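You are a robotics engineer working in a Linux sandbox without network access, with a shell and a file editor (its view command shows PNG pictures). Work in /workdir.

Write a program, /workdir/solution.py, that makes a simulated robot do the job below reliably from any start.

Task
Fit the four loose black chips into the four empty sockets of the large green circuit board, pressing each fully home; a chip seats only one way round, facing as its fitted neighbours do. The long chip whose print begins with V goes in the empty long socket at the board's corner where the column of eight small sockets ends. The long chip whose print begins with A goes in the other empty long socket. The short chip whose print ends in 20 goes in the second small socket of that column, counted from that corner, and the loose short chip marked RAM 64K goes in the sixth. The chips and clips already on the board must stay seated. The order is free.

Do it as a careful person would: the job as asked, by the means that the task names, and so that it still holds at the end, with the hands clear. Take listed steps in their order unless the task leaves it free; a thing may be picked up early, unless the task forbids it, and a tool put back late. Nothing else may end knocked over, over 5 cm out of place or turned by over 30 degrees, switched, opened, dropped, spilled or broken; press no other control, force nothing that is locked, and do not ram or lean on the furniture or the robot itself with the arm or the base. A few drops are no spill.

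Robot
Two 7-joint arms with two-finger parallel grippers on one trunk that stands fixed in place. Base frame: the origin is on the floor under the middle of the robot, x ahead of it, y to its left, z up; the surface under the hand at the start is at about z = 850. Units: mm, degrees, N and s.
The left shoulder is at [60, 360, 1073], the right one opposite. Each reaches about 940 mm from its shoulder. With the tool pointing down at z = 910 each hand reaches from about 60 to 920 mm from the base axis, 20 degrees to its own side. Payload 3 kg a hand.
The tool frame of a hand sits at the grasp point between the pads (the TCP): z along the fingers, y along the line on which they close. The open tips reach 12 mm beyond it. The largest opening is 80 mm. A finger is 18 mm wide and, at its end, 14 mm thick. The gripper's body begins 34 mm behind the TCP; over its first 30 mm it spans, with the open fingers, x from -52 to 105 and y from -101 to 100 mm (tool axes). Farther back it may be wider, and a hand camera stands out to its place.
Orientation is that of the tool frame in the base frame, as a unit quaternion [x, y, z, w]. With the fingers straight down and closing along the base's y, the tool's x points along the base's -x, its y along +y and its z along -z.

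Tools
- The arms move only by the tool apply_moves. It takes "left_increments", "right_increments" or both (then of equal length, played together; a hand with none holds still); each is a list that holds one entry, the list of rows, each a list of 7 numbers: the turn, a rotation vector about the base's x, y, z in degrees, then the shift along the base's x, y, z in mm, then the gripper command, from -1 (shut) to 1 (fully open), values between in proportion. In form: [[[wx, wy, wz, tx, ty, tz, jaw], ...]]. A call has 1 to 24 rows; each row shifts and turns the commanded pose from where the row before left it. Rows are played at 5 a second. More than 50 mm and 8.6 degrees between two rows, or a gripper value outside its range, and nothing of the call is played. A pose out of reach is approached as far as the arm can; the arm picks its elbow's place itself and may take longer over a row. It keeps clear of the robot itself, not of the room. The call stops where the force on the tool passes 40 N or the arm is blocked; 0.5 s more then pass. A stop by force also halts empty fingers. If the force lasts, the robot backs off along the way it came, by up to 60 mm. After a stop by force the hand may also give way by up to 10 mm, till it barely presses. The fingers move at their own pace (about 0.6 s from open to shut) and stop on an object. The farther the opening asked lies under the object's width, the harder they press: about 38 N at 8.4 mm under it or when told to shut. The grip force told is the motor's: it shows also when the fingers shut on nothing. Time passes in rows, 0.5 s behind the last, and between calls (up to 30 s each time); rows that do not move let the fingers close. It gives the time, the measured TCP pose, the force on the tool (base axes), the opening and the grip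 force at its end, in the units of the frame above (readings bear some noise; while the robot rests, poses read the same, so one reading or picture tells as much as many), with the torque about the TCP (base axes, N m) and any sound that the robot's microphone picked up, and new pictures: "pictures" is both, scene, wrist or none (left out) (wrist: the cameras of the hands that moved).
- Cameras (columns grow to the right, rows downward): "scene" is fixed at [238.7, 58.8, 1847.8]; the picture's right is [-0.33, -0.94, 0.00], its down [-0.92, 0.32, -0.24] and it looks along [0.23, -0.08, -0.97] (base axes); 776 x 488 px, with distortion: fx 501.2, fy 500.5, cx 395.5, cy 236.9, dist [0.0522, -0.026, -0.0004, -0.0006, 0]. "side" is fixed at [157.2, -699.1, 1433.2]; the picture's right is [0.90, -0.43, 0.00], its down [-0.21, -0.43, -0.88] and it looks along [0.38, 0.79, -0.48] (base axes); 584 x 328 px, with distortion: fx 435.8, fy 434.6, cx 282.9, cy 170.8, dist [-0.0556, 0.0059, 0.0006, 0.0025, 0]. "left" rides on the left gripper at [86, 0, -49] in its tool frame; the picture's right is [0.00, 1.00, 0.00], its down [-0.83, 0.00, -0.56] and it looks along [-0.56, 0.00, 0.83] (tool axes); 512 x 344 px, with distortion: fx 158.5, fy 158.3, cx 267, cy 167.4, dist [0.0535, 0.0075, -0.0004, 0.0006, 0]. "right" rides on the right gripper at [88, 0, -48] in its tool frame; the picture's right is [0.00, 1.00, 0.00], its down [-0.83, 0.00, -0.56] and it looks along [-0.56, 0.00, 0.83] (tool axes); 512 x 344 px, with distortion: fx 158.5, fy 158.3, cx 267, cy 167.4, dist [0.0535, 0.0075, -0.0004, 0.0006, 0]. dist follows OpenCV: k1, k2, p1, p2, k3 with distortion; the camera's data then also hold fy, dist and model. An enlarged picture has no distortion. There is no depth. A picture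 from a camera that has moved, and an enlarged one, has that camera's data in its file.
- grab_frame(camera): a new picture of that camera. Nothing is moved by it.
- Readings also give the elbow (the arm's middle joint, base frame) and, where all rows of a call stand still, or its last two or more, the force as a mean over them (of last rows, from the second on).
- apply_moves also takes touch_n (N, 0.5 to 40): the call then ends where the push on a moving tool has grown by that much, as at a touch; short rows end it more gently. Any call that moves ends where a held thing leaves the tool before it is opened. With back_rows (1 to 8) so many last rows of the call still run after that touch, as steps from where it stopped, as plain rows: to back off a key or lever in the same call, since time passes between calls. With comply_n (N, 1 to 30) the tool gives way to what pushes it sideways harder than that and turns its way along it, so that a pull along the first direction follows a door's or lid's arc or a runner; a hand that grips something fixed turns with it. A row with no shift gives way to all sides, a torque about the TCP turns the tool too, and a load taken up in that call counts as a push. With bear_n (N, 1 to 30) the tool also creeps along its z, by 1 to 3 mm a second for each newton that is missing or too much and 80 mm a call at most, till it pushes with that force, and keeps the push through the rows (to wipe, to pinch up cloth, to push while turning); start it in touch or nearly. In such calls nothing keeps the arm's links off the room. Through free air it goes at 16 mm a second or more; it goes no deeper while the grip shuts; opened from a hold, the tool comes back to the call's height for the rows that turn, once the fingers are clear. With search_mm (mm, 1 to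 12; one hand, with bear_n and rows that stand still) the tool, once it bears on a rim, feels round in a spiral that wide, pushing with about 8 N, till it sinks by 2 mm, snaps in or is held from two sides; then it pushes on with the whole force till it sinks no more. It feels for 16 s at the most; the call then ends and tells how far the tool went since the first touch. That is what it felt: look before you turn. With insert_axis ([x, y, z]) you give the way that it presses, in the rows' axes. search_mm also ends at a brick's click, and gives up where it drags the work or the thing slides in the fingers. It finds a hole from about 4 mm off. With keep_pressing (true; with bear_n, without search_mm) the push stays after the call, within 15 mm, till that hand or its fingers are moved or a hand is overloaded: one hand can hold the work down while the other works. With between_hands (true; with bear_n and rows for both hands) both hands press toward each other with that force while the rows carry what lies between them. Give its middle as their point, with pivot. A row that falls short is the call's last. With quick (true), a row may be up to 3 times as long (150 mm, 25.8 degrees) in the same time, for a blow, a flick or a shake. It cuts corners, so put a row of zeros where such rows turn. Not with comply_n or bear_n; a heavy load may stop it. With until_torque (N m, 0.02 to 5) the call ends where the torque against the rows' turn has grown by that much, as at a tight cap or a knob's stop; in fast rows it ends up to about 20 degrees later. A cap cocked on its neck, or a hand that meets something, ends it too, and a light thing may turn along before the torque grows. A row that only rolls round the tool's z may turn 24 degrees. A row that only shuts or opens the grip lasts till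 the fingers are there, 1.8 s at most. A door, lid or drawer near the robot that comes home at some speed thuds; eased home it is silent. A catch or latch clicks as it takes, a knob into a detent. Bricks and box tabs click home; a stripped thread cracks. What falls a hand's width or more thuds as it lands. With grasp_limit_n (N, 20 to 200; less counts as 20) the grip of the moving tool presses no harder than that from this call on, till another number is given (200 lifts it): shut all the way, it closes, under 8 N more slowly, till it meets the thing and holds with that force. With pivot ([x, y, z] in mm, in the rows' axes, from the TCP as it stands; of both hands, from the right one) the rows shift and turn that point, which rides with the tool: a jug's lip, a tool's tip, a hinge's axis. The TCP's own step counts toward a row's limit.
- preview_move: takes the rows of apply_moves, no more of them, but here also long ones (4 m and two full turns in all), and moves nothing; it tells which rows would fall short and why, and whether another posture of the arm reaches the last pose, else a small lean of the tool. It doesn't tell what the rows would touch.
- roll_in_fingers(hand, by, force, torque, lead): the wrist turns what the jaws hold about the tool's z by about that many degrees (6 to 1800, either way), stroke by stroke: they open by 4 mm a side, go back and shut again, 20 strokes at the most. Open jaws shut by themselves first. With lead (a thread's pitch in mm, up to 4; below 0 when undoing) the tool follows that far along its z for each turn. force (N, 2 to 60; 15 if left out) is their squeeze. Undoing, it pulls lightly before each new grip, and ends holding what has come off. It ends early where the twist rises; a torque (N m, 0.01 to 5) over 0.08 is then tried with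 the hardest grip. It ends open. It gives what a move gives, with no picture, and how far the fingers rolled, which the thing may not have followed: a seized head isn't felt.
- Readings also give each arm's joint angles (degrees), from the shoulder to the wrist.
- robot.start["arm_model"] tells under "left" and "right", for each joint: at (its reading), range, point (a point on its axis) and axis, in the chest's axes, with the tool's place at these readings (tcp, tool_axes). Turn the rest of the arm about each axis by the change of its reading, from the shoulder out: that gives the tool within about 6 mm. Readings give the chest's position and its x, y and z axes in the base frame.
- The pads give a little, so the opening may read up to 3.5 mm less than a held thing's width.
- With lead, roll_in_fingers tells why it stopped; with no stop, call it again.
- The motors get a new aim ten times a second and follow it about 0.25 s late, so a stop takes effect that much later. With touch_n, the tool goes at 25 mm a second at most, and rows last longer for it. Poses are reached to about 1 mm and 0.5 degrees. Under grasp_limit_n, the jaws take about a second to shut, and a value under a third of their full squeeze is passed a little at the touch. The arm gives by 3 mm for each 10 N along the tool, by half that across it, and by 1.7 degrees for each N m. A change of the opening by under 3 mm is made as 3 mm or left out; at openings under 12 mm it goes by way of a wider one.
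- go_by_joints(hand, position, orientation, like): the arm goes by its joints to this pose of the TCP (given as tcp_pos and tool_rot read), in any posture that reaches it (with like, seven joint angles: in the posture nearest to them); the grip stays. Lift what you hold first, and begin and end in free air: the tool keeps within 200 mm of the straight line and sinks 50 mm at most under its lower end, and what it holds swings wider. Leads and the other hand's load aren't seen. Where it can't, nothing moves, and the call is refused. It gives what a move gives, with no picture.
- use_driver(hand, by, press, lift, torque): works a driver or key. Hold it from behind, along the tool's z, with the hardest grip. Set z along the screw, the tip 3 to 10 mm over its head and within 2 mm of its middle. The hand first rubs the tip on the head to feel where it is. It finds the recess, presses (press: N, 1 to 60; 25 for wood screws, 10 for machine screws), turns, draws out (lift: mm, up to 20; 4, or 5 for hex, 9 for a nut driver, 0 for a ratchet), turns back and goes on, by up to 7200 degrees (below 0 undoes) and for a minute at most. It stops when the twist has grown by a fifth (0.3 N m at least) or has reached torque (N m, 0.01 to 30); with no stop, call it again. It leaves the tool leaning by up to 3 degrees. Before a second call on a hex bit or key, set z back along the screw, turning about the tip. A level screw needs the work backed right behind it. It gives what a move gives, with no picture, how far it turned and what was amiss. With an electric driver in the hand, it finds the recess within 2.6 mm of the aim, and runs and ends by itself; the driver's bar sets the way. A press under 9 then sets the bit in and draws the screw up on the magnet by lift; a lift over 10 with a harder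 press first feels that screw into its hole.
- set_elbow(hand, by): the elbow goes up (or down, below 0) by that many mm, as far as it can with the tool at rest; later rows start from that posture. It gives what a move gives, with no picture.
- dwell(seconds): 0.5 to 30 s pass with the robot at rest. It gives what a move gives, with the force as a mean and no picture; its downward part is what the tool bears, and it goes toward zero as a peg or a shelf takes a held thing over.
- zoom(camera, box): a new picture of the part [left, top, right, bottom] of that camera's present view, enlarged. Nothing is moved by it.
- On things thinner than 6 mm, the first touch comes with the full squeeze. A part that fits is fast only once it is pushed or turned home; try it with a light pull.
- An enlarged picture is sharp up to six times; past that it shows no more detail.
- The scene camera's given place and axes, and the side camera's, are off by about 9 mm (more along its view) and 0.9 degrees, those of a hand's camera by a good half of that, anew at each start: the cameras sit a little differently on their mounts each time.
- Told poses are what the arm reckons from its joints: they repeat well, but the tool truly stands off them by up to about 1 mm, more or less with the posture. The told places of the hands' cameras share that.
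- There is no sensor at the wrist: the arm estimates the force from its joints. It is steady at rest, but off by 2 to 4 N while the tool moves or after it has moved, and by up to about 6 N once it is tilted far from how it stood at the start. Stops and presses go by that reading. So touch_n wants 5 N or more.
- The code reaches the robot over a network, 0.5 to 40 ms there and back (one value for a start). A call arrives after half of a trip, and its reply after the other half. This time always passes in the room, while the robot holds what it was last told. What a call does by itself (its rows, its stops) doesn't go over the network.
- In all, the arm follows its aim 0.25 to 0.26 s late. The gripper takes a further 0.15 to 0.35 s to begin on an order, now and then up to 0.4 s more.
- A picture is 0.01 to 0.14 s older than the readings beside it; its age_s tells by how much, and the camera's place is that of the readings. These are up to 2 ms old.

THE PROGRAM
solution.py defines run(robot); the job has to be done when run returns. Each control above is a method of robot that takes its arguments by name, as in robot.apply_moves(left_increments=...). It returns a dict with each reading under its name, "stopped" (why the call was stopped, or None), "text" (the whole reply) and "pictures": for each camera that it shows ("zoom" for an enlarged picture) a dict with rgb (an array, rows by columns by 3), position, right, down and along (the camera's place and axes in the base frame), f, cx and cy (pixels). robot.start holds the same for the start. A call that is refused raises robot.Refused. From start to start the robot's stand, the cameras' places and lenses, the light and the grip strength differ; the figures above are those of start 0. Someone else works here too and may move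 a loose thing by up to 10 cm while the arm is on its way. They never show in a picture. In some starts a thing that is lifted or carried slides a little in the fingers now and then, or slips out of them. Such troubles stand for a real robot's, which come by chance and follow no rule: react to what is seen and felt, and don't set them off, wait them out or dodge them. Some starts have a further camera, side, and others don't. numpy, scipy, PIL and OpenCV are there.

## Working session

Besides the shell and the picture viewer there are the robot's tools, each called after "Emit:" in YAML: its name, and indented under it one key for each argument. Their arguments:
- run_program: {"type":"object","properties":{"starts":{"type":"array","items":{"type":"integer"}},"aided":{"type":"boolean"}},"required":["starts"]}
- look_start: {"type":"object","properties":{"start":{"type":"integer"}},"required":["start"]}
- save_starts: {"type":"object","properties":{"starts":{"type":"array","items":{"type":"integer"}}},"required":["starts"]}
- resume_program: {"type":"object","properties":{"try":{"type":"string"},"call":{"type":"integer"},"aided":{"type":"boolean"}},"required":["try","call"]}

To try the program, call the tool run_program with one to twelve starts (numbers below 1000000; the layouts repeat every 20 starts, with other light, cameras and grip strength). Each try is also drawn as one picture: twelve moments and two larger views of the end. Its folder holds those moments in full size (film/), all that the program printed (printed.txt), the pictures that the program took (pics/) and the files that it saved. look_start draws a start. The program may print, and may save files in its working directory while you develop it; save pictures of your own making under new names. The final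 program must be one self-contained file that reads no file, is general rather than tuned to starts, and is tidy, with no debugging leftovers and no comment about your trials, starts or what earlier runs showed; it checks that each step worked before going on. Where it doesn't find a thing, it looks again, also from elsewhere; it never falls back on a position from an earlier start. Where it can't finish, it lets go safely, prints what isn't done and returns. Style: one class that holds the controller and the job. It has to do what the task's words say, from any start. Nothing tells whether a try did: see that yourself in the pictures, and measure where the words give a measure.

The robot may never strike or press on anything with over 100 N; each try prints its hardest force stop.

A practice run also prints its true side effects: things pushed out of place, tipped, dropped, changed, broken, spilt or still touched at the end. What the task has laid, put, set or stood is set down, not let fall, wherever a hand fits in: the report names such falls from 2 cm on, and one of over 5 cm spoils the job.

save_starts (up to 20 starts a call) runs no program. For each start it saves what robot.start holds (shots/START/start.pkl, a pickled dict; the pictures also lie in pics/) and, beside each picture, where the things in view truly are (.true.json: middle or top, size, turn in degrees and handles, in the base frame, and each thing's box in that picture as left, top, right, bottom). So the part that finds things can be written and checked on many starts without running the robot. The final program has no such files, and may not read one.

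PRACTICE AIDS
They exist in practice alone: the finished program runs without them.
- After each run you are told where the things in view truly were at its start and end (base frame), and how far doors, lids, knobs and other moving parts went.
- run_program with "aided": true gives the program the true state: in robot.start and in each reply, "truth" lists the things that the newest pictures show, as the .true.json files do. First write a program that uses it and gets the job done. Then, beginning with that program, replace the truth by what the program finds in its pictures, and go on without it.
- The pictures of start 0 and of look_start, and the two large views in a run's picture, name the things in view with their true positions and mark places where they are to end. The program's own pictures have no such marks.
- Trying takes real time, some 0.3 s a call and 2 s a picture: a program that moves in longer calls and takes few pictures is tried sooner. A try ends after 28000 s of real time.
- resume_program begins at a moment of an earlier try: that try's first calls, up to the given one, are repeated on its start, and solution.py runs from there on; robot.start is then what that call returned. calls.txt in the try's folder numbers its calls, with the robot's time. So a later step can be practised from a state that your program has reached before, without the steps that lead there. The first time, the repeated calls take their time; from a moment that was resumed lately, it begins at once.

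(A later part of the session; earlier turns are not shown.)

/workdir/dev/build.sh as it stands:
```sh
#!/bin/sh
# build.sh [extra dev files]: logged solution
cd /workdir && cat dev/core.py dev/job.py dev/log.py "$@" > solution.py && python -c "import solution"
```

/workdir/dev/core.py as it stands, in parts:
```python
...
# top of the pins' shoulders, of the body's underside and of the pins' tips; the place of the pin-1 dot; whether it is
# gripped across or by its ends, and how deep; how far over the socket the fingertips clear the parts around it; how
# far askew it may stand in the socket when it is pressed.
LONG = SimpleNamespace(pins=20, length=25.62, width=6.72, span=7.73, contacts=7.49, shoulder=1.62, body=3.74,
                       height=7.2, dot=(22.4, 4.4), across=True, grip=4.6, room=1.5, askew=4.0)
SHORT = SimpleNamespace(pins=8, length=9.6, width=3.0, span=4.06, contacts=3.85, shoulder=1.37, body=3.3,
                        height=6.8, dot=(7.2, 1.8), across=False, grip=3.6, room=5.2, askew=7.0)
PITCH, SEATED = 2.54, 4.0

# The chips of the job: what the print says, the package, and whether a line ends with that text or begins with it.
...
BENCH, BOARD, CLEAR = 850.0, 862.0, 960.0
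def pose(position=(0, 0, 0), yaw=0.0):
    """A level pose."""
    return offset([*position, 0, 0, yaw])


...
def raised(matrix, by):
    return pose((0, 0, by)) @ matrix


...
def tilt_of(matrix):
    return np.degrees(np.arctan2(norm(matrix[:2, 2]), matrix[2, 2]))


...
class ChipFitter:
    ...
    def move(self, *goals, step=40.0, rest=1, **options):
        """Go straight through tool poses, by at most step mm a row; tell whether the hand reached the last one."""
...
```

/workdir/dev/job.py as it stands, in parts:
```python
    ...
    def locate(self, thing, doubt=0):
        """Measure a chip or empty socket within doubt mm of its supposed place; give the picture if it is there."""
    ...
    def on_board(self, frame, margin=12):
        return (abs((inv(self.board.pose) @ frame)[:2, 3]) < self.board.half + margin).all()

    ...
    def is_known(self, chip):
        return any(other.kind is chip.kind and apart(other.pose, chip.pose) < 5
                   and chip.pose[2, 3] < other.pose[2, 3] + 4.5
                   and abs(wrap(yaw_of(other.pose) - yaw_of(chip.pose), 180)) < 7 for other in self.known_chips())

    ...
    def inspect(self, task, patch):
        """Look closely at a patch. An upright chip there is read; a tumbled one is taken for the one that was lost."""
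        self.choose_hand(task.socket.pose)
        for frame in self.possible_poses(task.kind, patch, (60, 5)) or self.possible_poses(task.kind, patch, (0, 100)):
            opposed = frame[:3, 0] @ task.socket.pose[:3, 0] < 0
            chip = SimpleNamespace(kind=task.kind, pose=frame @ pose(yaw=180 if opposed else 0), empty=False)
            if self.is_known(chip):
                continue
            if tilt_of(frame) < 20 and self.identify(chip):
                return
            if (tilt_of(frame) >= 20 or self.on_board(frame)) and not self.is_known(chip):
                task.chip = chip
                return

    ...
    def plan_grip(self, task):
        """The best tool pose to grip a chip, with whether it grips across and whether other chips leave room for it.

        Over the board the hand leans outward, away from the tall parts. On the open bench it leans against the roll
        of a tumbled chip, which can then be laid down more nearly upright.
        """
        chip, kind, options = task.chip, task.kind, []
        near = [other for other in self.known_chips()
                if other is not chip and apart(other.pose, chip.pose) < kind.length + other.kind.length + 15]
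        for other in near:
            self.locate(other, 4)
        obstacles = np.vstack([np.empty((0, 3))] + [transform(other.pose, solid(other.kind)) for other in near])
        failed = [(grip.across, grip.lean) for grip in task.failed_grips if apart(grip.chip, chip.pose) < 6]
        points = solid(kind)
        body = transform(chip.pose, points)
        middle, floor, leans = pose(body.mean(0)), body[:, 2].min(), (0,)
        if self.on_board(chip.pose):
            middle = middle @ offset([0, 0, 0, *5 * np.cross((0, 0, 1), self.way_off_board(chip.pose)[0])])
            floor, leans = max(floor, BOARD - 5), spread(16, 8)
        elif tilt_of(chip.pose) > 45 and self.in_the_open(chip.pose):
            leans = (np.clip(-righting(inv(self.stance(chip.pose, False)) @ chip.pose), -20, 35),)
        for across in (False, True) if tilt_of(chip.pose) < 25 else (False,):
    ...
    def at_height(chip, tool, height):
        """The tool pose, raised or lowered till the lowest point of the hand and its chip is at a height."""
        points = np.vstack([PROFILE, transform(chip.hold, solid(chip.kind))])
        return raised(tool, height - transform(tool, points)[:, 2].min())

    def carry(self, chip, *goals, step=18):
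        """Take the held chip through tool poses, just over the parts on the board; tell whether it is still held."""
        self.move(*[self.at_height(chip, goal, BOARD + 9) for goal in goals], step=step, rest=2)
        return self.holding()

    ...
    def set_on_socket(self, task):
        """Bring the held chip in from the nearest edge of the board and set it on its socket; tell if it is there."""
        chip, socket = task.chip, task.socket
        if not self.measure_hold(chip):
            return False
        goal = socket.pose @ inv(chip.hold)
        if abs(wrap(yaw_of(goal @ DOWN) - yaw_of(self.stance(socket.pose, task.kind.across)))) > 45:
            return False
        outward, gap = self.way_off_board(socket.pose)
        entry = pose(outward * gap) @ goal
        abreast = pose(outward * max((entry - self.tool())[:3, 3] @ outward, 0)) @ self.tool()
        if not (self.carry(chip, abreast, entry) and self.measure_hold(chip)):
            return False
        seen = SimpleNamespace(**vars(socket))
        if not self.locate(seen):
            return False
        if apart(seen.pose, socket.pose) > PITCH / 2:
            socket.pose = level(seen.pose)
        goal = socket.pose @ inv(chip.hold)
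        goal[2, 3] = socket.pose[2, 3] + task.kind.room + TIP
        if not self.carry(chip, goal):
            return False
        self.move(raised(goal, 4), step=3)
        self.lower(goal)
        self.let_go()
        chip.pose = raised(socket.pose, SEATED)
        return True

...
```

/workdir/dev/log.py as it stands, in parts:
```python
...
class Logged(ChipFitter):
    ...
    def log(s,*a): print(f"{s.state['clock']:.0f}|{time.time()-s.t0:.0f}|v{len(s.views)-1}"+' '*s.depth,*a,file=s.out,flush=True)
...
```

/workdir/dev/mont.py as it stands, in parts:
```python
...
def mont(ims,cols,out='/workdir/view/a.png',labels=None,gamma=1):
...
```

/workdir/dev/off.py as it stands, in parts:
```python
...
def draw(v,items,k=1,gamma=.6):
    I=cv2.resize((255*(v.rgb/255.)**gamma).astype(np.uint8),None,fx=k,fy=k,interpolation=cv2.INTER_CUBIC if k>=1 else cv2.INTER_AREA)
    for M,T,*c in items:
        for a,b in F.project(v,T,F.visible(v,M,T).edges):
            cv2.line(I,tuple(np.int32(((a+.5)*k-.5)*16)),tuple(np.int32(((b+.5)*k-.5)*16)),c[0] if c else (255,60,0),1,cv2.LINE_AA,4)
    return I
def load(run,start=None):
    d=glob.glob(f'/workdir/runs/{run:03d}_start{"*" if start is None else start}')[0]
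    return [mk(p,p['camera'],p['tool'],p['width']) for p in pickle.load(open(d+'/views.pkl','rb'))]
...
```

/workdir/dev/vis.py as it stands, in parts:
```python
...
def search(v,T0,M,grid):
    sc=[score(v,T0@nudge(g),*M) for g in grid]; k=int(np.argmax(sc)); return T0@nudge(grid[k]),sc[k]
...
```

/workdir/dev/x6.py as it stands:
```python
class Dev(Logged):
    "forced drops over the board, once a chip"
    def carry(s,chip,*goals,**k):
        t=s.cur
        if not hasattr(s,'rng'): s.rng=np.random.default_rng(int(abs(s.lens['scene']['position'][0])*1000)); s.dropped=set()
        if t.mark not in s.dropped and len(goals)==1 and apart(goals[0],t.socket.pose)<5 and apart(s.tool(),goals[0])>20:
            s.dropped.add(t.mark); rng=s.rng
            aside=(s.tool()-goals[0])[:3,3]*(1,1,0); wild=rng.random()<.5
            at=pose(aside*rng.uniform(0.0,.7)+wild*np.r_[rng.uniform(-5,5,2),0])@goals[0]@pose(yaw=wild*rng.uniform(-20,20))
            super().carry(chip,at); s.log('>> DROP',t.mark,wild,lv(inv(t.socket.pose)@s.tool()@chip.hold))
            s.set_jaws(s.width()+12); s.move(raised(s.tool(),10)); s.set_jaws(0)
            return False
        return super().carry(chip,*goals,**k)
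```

```bash
cd /workdir; awk '/DROP 64K/{f=1} f' runs/025_start112/log.txt | grep -v "play\| fit " | head -60 | cut -c1-220
```

```text
323|609|v88   >> DROP 64K False [11.8 0.9 18.2 -0.1 -0.1 -0.1]
326|613|v88  set_on_socket 64K = False
326|613|v88 attempt 64K = None
340|650|v90    locate S[825.5 -148.8 862.0 0.0 0.0 86.0],6 = view
340|650|v90    notch_sign  = -0.3629775
340|651|v91    likeness 2x,20,True = 0.06
340|651|v91    likeness 2x,64K,True = 0.19
340|651|v91   identify S[825.5 -148.8 862.0 0.0 0.0 86.0] = False
342|653|v92    locate S[836.8 -104.1 862.0 0.0 0.0 72.0],6 = None
343|655|v93    locate S[836.8 -104.1 862.0 0.0 0.0 72.0],6 = None
343|655|v93   identify S[836.8 -104.1 862.0 0.0 0.0 72.0] = False
344|658|v94    locate S[844.4 -106.5 862.0 0.0 0.0 76.0],6 = view
344|658|v94    notch_sign  = 1.3196108
344|659|v95    likeness ,20,True = 0.00
344|659|v95    likeness ,64K,True = 0.00
344|659|v95   identify S[844.4 -106.5 862.0 0.0 0.0 76.0] = False
345|661|v96    locate S[825.3 -158.9 862.0 0.0 0.0 80.0],6 = None
346|664|v97    locate S[825.3 -158.9 862.0 0.0 0.0 80.0],6 = None
346|664|v97   identify S[825.3 -158.9 862.0 0.0 0.0 80.0] = False
346|665|v97   new_patches [678.2 -120.7 862.0 0.0 0.0 0.0],view,S = [666.7 63.1 862.0 0.0 0.0 74.8],[614.7 38.1 862.0 0.0 0.0 84.9]
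357|713|v99   possible_poses S,[666.7 63.1 862.0 0.0 0.0 74.8],60,5 = 
380|750|v101   possible_poses S,[666.7 63.1 862.0 0.0 0.0 74.8],0,100 = 
393|769|v103    support [604.3 35.1 866.1 -9.0 -3.6 91.0] 26 q0.76
393|769|v103    support [604.3 35.1 866.1 -9.0 -3.6 91.0] 37 q0.92
393|771|v103    support [617.7 35.2 865.0 -2.2 -0.2 89.8] 26 q0.77
393|771|v103    support [617.7 35.2 865.0 -2.2 -0.2 89.8] 41 q0.97
393|771|v103    support [612.7 35.0 859.3 93.8 -2.9 -92.1] 21 q0.61
393|771|v103    support [612.7 35.0 859.3 93.8 -2.9 -92.1] -1 q0.39
393|772|v103    support [604.7 35.1 864.7 0.7 -0.2 -90.5] 26 q0.76
393|772|v103    support [604.7 35.1 864.7 0.7 -0.2 -90.5] 34 q0.88
393|774|v103    support [617.7 35.2 865.1 -2.2 -0.4 89.9] 26 q0.77
393|775|v103    support [617.7 35.2 865.1 -2.2 -0.4 89.9] 41 q0.97
393|775|v103    support [612.6 35.1 859.4 93.8 -2.5 -91.8] 21 q0.61
393|775|v103    support [612.6 35.1 859.4 93.8 -2.5 -91.8] -1 q0.39
393|777|v103    support [617.7 35.2 865.0 -2.2 -0.2 89.8] 26 q0.77
393|777|v103    support [617.7 35.2 865.0 -2.2 -0.2 89.8] 41 q0.97
393|778|v103    support [604.7 35.1 864.8 0.6 -0.2 -90.6] 25 q0.75
393|778|v103    support [604.7 35.1 864.8 0.6 -0.2 -90.6] 34 q0.88
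393|780|v103    support [617.7 35.2 865.1 -2.2 -0.5 89.9] 26 q0.77
393|780|v103    support [617.7 35.2 865.1 -2.2 -0.5 89.9] 41 q0.97
393|780|v103    support [612.6 35.1 859.4 93.8 -2.6 -91.9] 21 q0.61
393|780|v103    support [612.6 35.1 859.4 93.8 -2.6 -91.9] -1 q0.39
393|781|v103    support [630.3 35.1 865.0 -1.9 6.3 85.5] 36 q0.77
393|781|v103    support [630.3 35.1 865.0 -1.9 6.3 85.5] -9 q0.28
393|782|v103    support [604.7 35.1 864.7 0.7 -0.2 -90.5] 26 q0.76
393|782|v103    support [604.7 35.1 864.7 0.7 -0.2 -90.5] 34 q0.88
393|784|v103    support [617.7 35.2 865.0 -2.2 -0.2 89.8] 26 q0.77
393|784|v103    support [617.7 35.2 865.0 -2.2 -0.2 89.8] 41 q0.97
393|785|v103    support [604.7 35.1 864.7 0.7 -0.2 -90.6] 42 q0.78
393|785|v103    support [604.7 35.1 864.7 0.7 -0.2 -90.6] 34 q0.88
393|786|v103    support [604.7 35.1 864.8 -0.6 0.2 89.4] 25 q0.75
393|786|v103    support [604.7 35.1 864.8 -0.6 0.2 89.4] 34 q0.88
393|788|v103    support [617.7 35.2 865.1 -2.2 -0.5 89.9] 26 q0.77
393|788|v103    support [617.7 35.2 865.1 -2.2 -0.5 89.9] 41 q0.97
393|789|v103    support [617.6 35.2 865.2 -2.9 -1.6 90.3] 35 q0.71
393|789|v103    support [617.6 35.2 865.2 -2.9 -1.6 90.3] 41 q0.97
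393|790|v103    support [604.3 35.1 866.1 9.0 3.6 -89.0] 26 q0.76
393|790|v103    support [604.3 35.1 866.1 9.0 3.6 -89.0] 37 q0.92
393|791|v103    support [604.6 35.3 861.8 63.9 3.8 -88.5] 29 q0.73
393|791|v103    support [604.6 35.3 861.8 63.9 3.8 -88.5] 19 q0.62
```

```bash
cd /workdir; grep -n "DROP 20\|plan_grip\|possible_poses" runs/025_start113/log.txt | head -8 | cut -c1-260; echo; grep -n "DROP 20\|plan_grip\|possible_poses" runs/025_start115/log.txt | head -8| cut -c1-260; echo; awk '/DROP A/{f=1} f' runs/025_start116/log.txt | grep "DROP\|plan_grip\|possible_poses\|new_patches\|identify" | head -20 | cut -c1-260; cat dev/mont.py
```

```text
72:48|94|v19  plan_grip L[450.2 -0.2 857.0 -0.1 0.7 89.8] tilt 1 ('[450.2 -0.2 864.6 0.0 0.0 -90.2]', True, 0.0)
126:86|208|v26   possible_poses L,[610.2 5.1 862.0 0.0 0.0 -86.6],60,5 = [613.5 4.1 864.3 -0.2 0.3 95.2]
138:110|233|v28  plan_grip L[613.2 3.9 864.7 1.9 -0.4 95.4] tilt 2 ('[612.0 3.9 872.3 5.0 -0.5 -84.6]', True, 0.0)
178:145|291|v36  plan_grip L[450.2 -1.8 857.1 -0.5 0.5 89.4] tilt 1 ('[450.2 -1.8 864.7 0.0 0.0 -90.6]', True, 0.0)
242:186|356|v47  plan_grip S[470.1 100.2 856.4 0.0 0.6 89.6] tilt 1 ('[470.1 100.1 865.0 0.0 0.0 -0.4]', False, 0.0)
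256:199|374|v51   >> DROP 20 True [11.4 4.6 18.2 -0.1 0.0 10.5]
318:223|438|v54   possible_poses S,[660.7 61.6 862.0 0.0 0.0 79.3],60,5 = 
342:243|466|v56   possible_poses S,[660.7 61.6 862.0 0.0 0.0 79.3],0,100 = 

71:45|98|v19  plan_grip L[450.1 -0.5 857.1 -0.4 0.4 89.8] tilt 1 ('[450.2 -0.5 864.7 0.0 0.0 -90.2]', True, 0.0)
127:83|220|v26   possible_poses L,[589.5 -2.0 862.0 0.0 0.0 61.8],60,5 = [592.8 -2.7 863.1 0.5 0.2 69.0]
139:108|250|v28  plan_grip L[592.5 -2.8 863.8 -2.8 -1.2 69.0] tilt 3 ('[591.6 -2.8 871.7 4.7 1.8 -110.9]', True, 0.0)
179:142|307|v36  plan_grip L[450.3 -0.7 857.5 -0.4 0.1 89.5] tilt 0 ('[450.3 -0.8 865.1 0.0 0.0 -90.5]', True, 0.0)
243:184|377|v47  plan_grip S[470.4 100.3 856.5 0.1 0.7 89.7] tilt 1 ('[470.4 100.3 865.1 0.0 0.0 -0.3]', False, 0.0)
257:197|397|v51   >> DROP 20 True [-1.7 -2.5 17.6 0.2 0.2 -11.3]
349:222|467|v54   possible_poses S,[663.7 34.0 862.0 0.0 0.0 45.1],60,5 = [667.2 33.1 863.5 -0.6 0.7 74.3],[666.9 36.3 866.0 -5.4 -3.0 76.1]
370:241|492|v59  plan_grip S[666.8 33.7 864.5 0.7 -0.3 74.7] tilt 1 False

556|1074|v128   >> DROP A True [0.9 33.1 17.6 0.1 0.1 2.6]
564|1098|v129   new_patches [678.1 -112.1 862.0 0.0 0.0 0.0],view,L = [625.2 4.6 862.0 0.0 0.0 -85.8]
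574|1136|v131   possible_poses L,[622.3 -192.1 856.0 0.0 0.0 92.9],60,5 = [622.8 -192.3 868.2 0.4 -0.4 92.7]
601|1165|v133   identify L[622.8 -192.3 868.2 0.4 -0.4 92.7] = True
601|1168|v135  plan_grip L[622.9 -192.3 868.5 0.9 -0.7 92.8] tilt 1 False
607|1193|v136   new_patches [678.1 -112.1 862.0 0.0 0.0 0.0],view,L = [624.9 4.5 862.0 0.0 0.0 -85.7]
616|1229|v138   possible_poses L,[622.9 -192.3 856.0 0.0 0.0 92.8],60,5 = [622.7 -192.3 868.3 0.4 -0.4 92.7]
641|1266|v139   new_patches [629.0 -330.0 856.0 0.0 0.0 0.0],view,L = 
647|1281|v140   new_patches [529.0 -165.0 856.0 0.0 0.0 0.0],view,L = 
656|1302|v141   new_patches [429.0 0.0 856.0 0.0 0.0 0.0],view,L = 
666|1327|v142   new_patches [729.0 -165.0 856.0 0.0 0.0 0.0],view,L = 
676|1352|v143   new_patches [629.0 0.0 856.0 0.0 0.0 0.0],view,L = 
685|1371|v144   new_patches [429.0 -330.0 856.0 0.0 0.0 0.0],view,L = 
690|1385|v145   new_patches [329.0 -165.0 856.0 0.0 0.0 0.0],view,L = 
699|1404|v146   new_patches [529.0 165.0 856.0 0.0 0.0 0.0],view,L = 
705|1420|v147   new_patches [729.0 165.0 856.0 0.0 0.0 0.0],view,L = 
712|1436|v148   new_patches [329.0 165.0 856.0 0.0 0.0 0.0],view,L = 
721|1455|v149   new_patches [229.0 -330.0 856.0 0.0 0.0 0.0],view,L = 
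731|1475|v150   new_patches [229.0 0.0 856.0 0.0 0.0 0.0],view,L = 
738|1491|v151   new_patches [629.0 330.0 856.0 0.0 0.0 0.0],view,L = 
import pickle,sys,numpy as np,cv2
def mont(ims,cols,out='/workdir/view/a.png',labels=None,gamma=1):
    H=max(i.shape[0] for i in ims);W=max(i.shape[1] for i in ims)
    rows=(len(ims)+cols-1)//cols
    M=np.zeros((rows*H,cols*W,3),np.uint8)
    for k,i in enumerate(ims):
        if i.ndim==2: i=np.dstack([i]*3)
        i=(255*(np.clip(i,0,255)/255.)**gamma).astype(np.uint8).copy()
        if labels: cv2.putText(i,str(labels[k]),(3,12),0,.45,(255,255,0),1)
        M[k//cols*H:k//cols*H+i.shape[0],k%cols*W:k%cols*W+i.shape[1]]=i
    cv2.imwrite(out,M[...,::-1])
if __name__=='__main__':
    d=pickle.load(open(sys.argv[1]+'/saved.pkl','rb'))
    ns=sys.argv[4:]
    mont([d[n]['rgb'] for n in ns],int(sys.argv[3]),sys.argv[2],ns)
```

```bash
cd /workdir; grep -n "plan_grip S\[666" runs/025_start113/log.txt | head -2 | cut -c1-200; python - <<'E'
exec(open('dev/off.py').read())
ims=[];lab=[]
for st,idx in ((112,(98,99)),(113,(58,59)),(115,(53,54)),(116,(130,131))):
    vs=load(25,st)
    for i in idx: ims.append(draw(vs[i],[])); lab.append(f'{st} v{i}')
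mont(ims,2,labels=lab)
E
```

```text
441:276|530|v63  plan_grip S[666.5 36.1 862.0 3.6 -1.5 90.7] tilt 4 False
```

View /workdir/view/a.png

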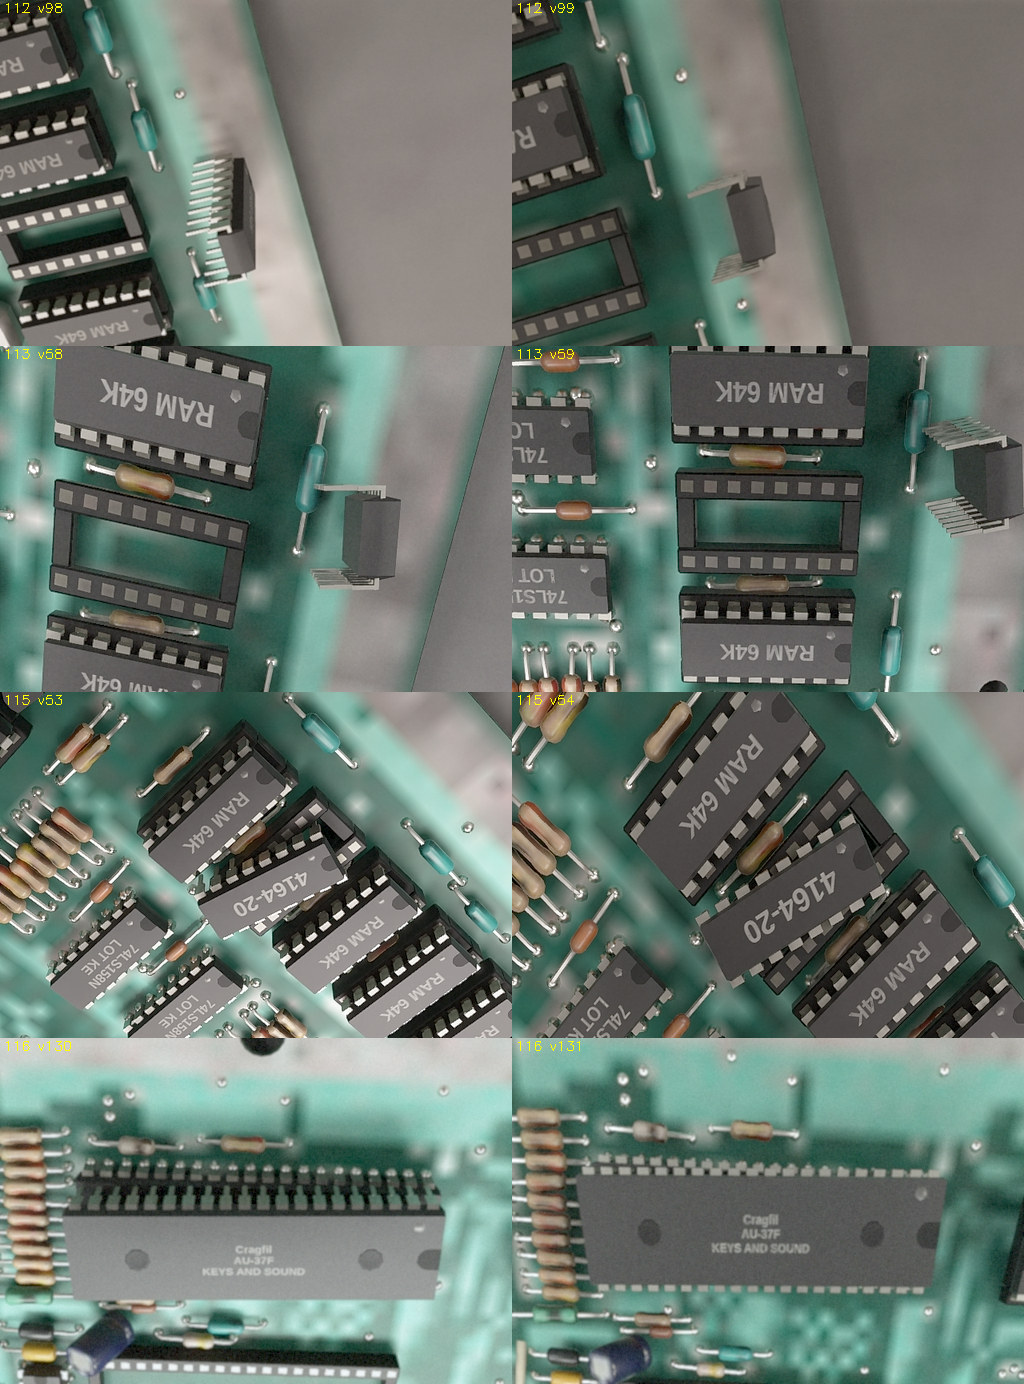

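```bash
cd /workdir
python - <<'E'
import glob,re
for d in sorted(glob.glob('runs/02[0-5]_start*')+glob.glob('runs/01[678]_start*')):
    L=[l for l in open(d+'/log.txt') if re.search(r' identify | plan_grip |find_chip|HEARD|possible_poses| pick ',l)]
    for i,l in enumerate(L[:-1]):
        if ' identify ' in l and l.strip().endswith('False') and 'find_chip' in L[i+1] and L[i+1].strip().endswith('True'):
            print(d[5:]); print(''.join('   '+x.strip()[:170]+'\n' for x in L[i-1:i+4]),end='')
E
```

```text
017_start4
   58|115|v13  possible_poses L,[383.6 -1.0 856.0 0.0 0.0 35.8] = [393.0 -14.3 854.3 -6.8 -0.3 36.5],[393.5 -15.1 849.9 -172.3 -0.0 -143.7]
   69|126|v15  identify L[393.0 -14.3 854.3 -6.8 -0.3 36.5] = False
   69|126|v15 find_chip V = True
   69|126|v15  plan_grip L[393.5 -15.1 849.9 172.3 0.0 36.3] tilt 172 ('[391.6 -12.5 867.0 0.0 -20.0 -53.7]', False, -20.0)
   79|137|v15  pick L[393.5 -15.1 849.9 172.3 0.0 36.3] = True
017_start4
   594|1107|v102   possible_poses L,[370.5 -127.2 856.0 0.0 0.0 -41.1] = [374.0 -129.8 854.7 3.4 -0.4 139.4],[374.0 -129.7 849.0 -172.7 -0.0 -40.8],[373.7 -130.1 849.6 -177.
   609|1121|v104   identify L[374.0 -129.8 854.7 3.4 -0.4 139.4] = False
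   609|1121|v104 find_chip A = True
   609|1121|v104  plan_grip L[374.0 -129.7 849.0 172.7 0.0 139.2] tilt 173 ('[371.9 -132.1 866.0 -0.0 -20.0 49.2]', False, -20.0)
   620|1133|v104  pick L[374.0 -129.7 849.0 172.7 0.0 139.2] = True
017_start6
   61|121|v13  possible_poses L,[456.7 45.8 856.0 0.0 0.0 23.0] = [461.6 34.4 854.8 -7.2 -0.8 33.4],[461.7 34.0 850.0 177.2 -0.0 -147.5]
   72|131|v15  identify L[461.6 34.4 854.8 -7.2 -0.8 33.4] = False
   72|131|v15 find_chip V = True
   72|131|v15  plan_grip L[461.7 34.0 850.0 -177.2 0.0 32.5] tilt 177 ('[460.4 36.2 867.1 0.0 -20.0 -57.5]', False, -20.0)
   82|142|v15  pick L[461.7 34.0 850.0 -177.2 0.0 32.5] = True
017_start6
   206|351|v35   possible_poses S,[477.1 142.6 856.0 0.0 0.0 28.8] = [476.5 145.9 856.1 -5.8 -5.7 -163.5],[476.9 145.7 850.0 -176.6 -0.0 19.5],[476.3 147.1 855.8 27.9 -4.4 -
   215|362|v37   identify S[476.5 145.9 856.1 5.8 5.7 16.5] = False
   215|362|v37 find_chip 20 = True
   215|362|v37  plan_grip S[476.9 145.7 850.0 -176.6 -0.0 19.5] tilt 177 ('[476.5 146.6 866.1 -0.0 -20.0 -70.5]', False, -20.0)
   222|371|v37  pick S[476.9 145.7 850.0 -176.6 -0.0 19.5] = True
017_start6
   660|1176|v106   possible_poses L,[400.8 -77.8 856.0 0.0 0.0 -62.1] = [403.2 -78.0 853.9 4.9 -0.2 118.3],[400.9 -77.1 849.0 167.7 -0.3 -62.9],[403.1 -78.0 849.8 173.2 -0.0
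   676|1193|v108   identify L[403.2 -78.0 853.9 4.9 -0.2 118.3] = False
   676|1193|v108 find_chip A = True
   676|1193|v108  plan_grip L[400.9 -77.1 849.0 -167.7 0.3 117.1] tilt 168 ('[399.1 -77.8 866.0 0.0 -20.0 27.1]', False, -20.0)
   686|1205|v108  pick L[400.9 -77.1 849.0 -167.7 0.3 117.1] = True
025_start112
   948|1926|v204   possible_poses S,[605.6 8.4 856.0 0.0 0.0 71.8],60,5 = [610.5 6.2 860.1 -2.4 -0.9 90.2]
   968|1952|v206   identify S[610.5 6.2 860.1 -2.4 -0.9 90.2] = False
   968|1952|v206 find_chip 64K = True
   968|1957|v210  plan_grip S[610.4 6.7 860.5 0.0 -0.2 89.6] tilt 0 ('[610.4 7.1 871.1 0.0 3.0 -90.4]', True, 8.0)
   978|1975|v210  pick S[610.4 6.7 860.5 0.0 -0.2 89.6] = False
025_start112
   1068|2159|v232   possible_poses S,[610.4 6.4 856.0 0.0 0.0 89.6],60,5 = [610.1 6.7 861.1 -1.2 -0.1 89.5],[623.7 7.2 862.3 -0.6 4.7 86.3]
   1086|2179|v234   identify S[610.1 6.7 861.1 -1.2 -0.1 89.5] = False
   1086|2179|v234 find_chip 64K = True
   1086|2182|v237  plan_grip S[610.5 7.0 860.8 -0.3 -0.5 89.6] tilt 1 ('[610.5 9.1 871.4 0.0 -5.0 -90.4]', True, 0.0)
   1097|2196|v237  pick S[610.5 7.0 860.8 -0.3 -0.5 89.6] = False
025_start112
   1177|2374|v252   possible_poses S,[610.9 7.1 856.0 0.0 0.0 89.2],60,5 = [609.9 6.6 862.0 -6.8 0.9 89.3]
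   1194|2392|v254   identify S[609.9 6.6 862.0 -6.8 0.9 89.3] = False
   1194|2392|v254 find_chip 64K = True
   1194|2395|v257  plan_grip S[610.4 7.3 860.8 -0.4 -0.6 89.7] tilt 1 ('[610.5 8.4 871.4 0.0 -5.0 -90.3]', True, 0.0)
   1205|2413|v257  pick S[610.4 7.3 860.8 -0.4 -0.6 89.7] = False
025_start112
   1296|2601|v272   possible_poses S,[610.7 7.6 856.0 0.0 0.0 89.7],60,5 = [609.8 7.1 861.0 -2.4 2.8 88.3]
   1317|2622|v274   identify S[609.8 7.1 861.0 -2.4 2.8 88.3] = False
   1317|2622|v274 find_chip 64K = True
   1317|2626|v277  plan_grip S[610.5 7.1 859.7 0.1 0.1 89.4] tilt 0 ('[610.5 7.5 871.1 0.1 3.0 -90.6]', True, 8.0)
   1327|2640|v277  pick S[610.5 7.1 859.7 0.1 0.1 89.4] = False
025_start112
   1409|2811|v292   possible_poses S,[610.4 6.8 856.0 0.0 0.0 89.4],60,5 = [610.1 7.0 859.9 -1.1 -0.3 89.6]
   1428|2831|v294   identify S[610.1 7.0 859.9 -1.1 -0.3 89.6] = False
   1428|2831|v294 find_chip 64K = True
   1428|2835|v297  plan_grip S[610.3 7.1 859.8 -0.0 -0.4 89.5] tilt 0 ('[610.3 8.5 871.1 0.1 3.0 -90.4]', True, 8.0)
   1438|2850|v297  pick S[610.3 7.1 859.8 -0.0 -0.4 89.5] = False
025_start113
   255|502|v58   possible_poses S,[662.8 47.3 856.0 0.0 0.0 100.3],60,5 = [666.5 36.1 862.0 3.6 -1.5 90.7]
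   276|526|v60   identify S[666.5 36.1 862.0 3.6 -1.5 90.7] = False
   276|526|v60 find_chip 20 = True
   276|530|v63  plan_grip S[666.5 36.1 862.0 3.6 -1.5 90.7] tilt 4 False
   327|644|v69   possible_poses S,[661.3 61.3 862.0 0.0 0.0 75.5],60,5 =
025_start113
   374|756|v73   possible_poses S,[666.5 36.1 856.0 0.0 0.0 90.7],60,5 = [668.5 35.6 861.9 4.2 0.3 89.7]
   398|784|v75   identify S[668.5 35.6 861.9 4.2 0.3 89.7] = False
   398|784|v75 find_chip 20 = True
   398|788|v78  plan_grip S[668.5 35.6 861.9 4.2 0.3 89.7] tilt 4 False
   449|905|v84   possible_poses S,[661.9 60.7 862.0 0.0 0.0 78.0],60,5 =
025_start113
   497|1005|v88   possible_poses S,[668.5 35.6 856.0 0.0 0.0 89.7],60,5 = [668.8 35.4 862.1 -4.7 0.2 -90.2]
   525|1027|v90   identify S[668.8 35.4 862.1 4.7 -0.2 89.8] = False
   525|1027|v90 find_chip 20 = True
   525|1030|v93  plan_grip S[668.8 35.4 862.1 4.7 -0.2 89.8] tilt 5 False
   581|1154|v99   possible_poses S,[661.0 61.6 862.0 0.0 0.0 67.0],60,5 =
025_start113
   620|1232|v103   possible_poses S,[668.8 35.4 856.0 0.0 0.0 89.8],60,5 = [669.6 35.0 861.8 -2.4 -0.6 -90.5]
   639|1255|v105   identify S[669.6 35.0 861.8 2.4 0.6 89.5] = False
   639|1255|v105 find_chip 20 = True
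   639|1260|v108  plan_grip S[669.6 35.0 861.8 2.4 0.6 89.5] tilt 3 False
   695|1392|v114   possible_poses S,[662.5 60.4 862.0 0.0 0.0 70.0],60,5 =
025_start113
   782|1550|v126   possible_poses S,[669.6 35.0 856.0 0.0 0.0 89.5],60,5 = [656.2 34.4 866.2 6.5 -2.6 -91.8],[670.3 34.4 861.8 -2.3 -1.8 89.7]
   802|1574|v128   identify S[670.3 34.4 861.8 -2.3 -1.8 89.7] = False
   802|1574|v128 find_chip 20 = True
   802|1577|v131  plan_grip S[670.3 34.4 861.8 -2.3 -1.8 89.7] tilt 3 False
   845|1671|v139  identify S[400.2 60.3 856.8 0.2 0.9 89.7] = True
025_start117
   446|925|v96   possible_poses S,[717.2 54.6 862.0 0.0 0.0 62.5],60,5 = [707.6 34.4 862.3 -4.3 -2.6 -91.6],[719.7 52.8 866.5 11.4 2.7 68.0]
   470|947|v98   identify S[719.7 52.8 866.5 11.4 2.7 68.0] = False
   470|947|v98 find_chip 64K = True
   470|951|v102  plan_grip S[719.7 52.8 866.5 11.4 2.7 68.0] tilt 12 ('[722.1 61.6 874.2 1.9 3.4 -111.8]', True, 8.0)
   480|967|v104  pick S[719.7 52.8 866.5 11.4 2.7 68.0] = True
```

```bash
cd /workdir; cp dev/core.py dev/core_v3.py; cp dev/job.py dev/job_v3.py; python - <<'E'
def sub(path,a,b):
    s=open(path).read(); assert s.count(a)==1,(a,s.count(a)); open(path,'w').write(s.replace(a,b))
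C,J='dev/core.py','dev/job.py'
sub(C,'''# gripped across or by its ends, and how deep; how far over the socket the fingertips clear the parts around it; how
# far askew it may stand in the socket when it is pressed.''','''# gripped across or by its ends, and how deep; how high over the parts on the board it arrives at its socket; how far
# over the socket the fingertips clear the parts around it; how far askew it may stand there when it is pressed.''')
sub(C,'grip=4.6, room=1.5','grip=4.6, approach=9.0, room=1.5')
sub(C,'grip=3.6, room=5.2','grip=3.6, approach=4.0, room=5.2')
sub(J,'''            if (tilt_of(frame) >= 20 or self.on_board(frame)) and not self.is_known(chip):''',
'''            if tilt_of(chip.pose) >= (10 if self.on_board(frame) else 20) and not self.is_known(chip):''')
sub(J,'''        for other in near:
            self.locate(other, 4)
''','''        for other in near:
            before = other.pose
            if self.locate(other, 4) and other.pose[2, 3] > before[2, 3] + STACKED:
                other.pose = before
''')
sub(J,'other.pose[2, 3] + 4.5','other.pose[2, 3] + STACKED')
sub(C,'''PITCH, SEATED = 2.54, 4.0
''','''
# The pitch of the pins, and how high a chip's top is over that of its socket, or at least over that of a chip under it.
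PITCH, SEATED, STACKED = 2.54, 4.0, 4.5
''')
sub(J,'''    def carry(self, chip, *goals, step=18):''','''    def carry(self, chip, *goals, step=18, over=9):''')
sub(J,'''self.at_height(chip, goal, BOARD + 9)''','''self.at_height(chip, goal, BOARD + over)''')
sub(J,'''        if not self.carry(chip, goal):
            return False
        self.move(raised(goal, 4), step=3)''','''        if not self.carry(chip, goal, over=task.kind.approach):
            return False
        self.move(raised(goal, 3), step=3)''')
sub('dev/x6.py','''            at=pose(aside*rng.uniform(0.0,.7)+''','''            part=rng.uniform(0.0,.7 if t.kind is LONG else .45); wild=wild and t.kind is LONG
            at=pose(aside*part+''')
sub('dev/x6.py','super().carry(chip,at);','super().carry(chip,at,over=k["over"]+(9-k["over"])*part);')
E
awk 'length>120' dev/core.py dev/job.py; sh dev/build.sh dev/x6.py; grep -h "let_go" runs/024_start*/log.txt | sed -E 's/.*\[//; s/\]//' | awk '{printf "(%s %s %s) ", $1,$2,$6}'
```

```text
(-0.1 -0.6 -0.1) (-0.7 0.0 -0.2) (-0.5 0.3 0.1) (0.3 0.1 -0.3) (-0.3 -0.5 -0.0) (-0.3 0.5 0.1) (-0.7 -0.7 -0.2) (-0.1 -0.6 -0.4) (0.4 -0.4 -0.2) (0.2 0.7 -0.2) (0.6 0.6 0.1) (-0.5 0.2 -0.0) (-0.1 -0.3 -0.4) (-0.4 -0.1 -0.2) (-0.1 0.4 0.0) (-0.2 0.7 -0.3) (0.3 0.2 0.2) (-0.2 -0.9 -0.1) (0.2 0.1 -0.4) (-0.2 -0.0 -0.2) (-0.1 0.6 -0.4) (-0.0 -0.3 0.1) (-0.4 0.1 0.4) (-0.2 0.1 -0.2) (-0.0 -0.3 -0.2) (0.1 -0.1 0.1) (0.4 0.0 0.2) (-0.1 -0.5 0.0) (0.5 0.0 -0.1) (0.4 -0.0 0.0) (-0.3 -0.3 0.2) (0.0 -0.3 -0.2) (0.7 0.1 0.0) (-0.1 0.1 -0.1) (-0.2 -0.1 -0.1) (-0.0 -0.1 0.0) (0.1 0.2 -0.2) (0.3 -0.2 0.0) (-0.5 0.4 -0.1) (-0.2 0.2 0.0) (-0.1 0.4 0.1) (-0.1 -0.4 0.2) (-0.2 -0.9 0.0) (-0.4 -0.3 0.0) (-0.3 -0.1 -0.3) (-0.3 0.5 -0.1) (-1.0 -0.5 0.1) (0.2 -0.6 0.2) 
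```

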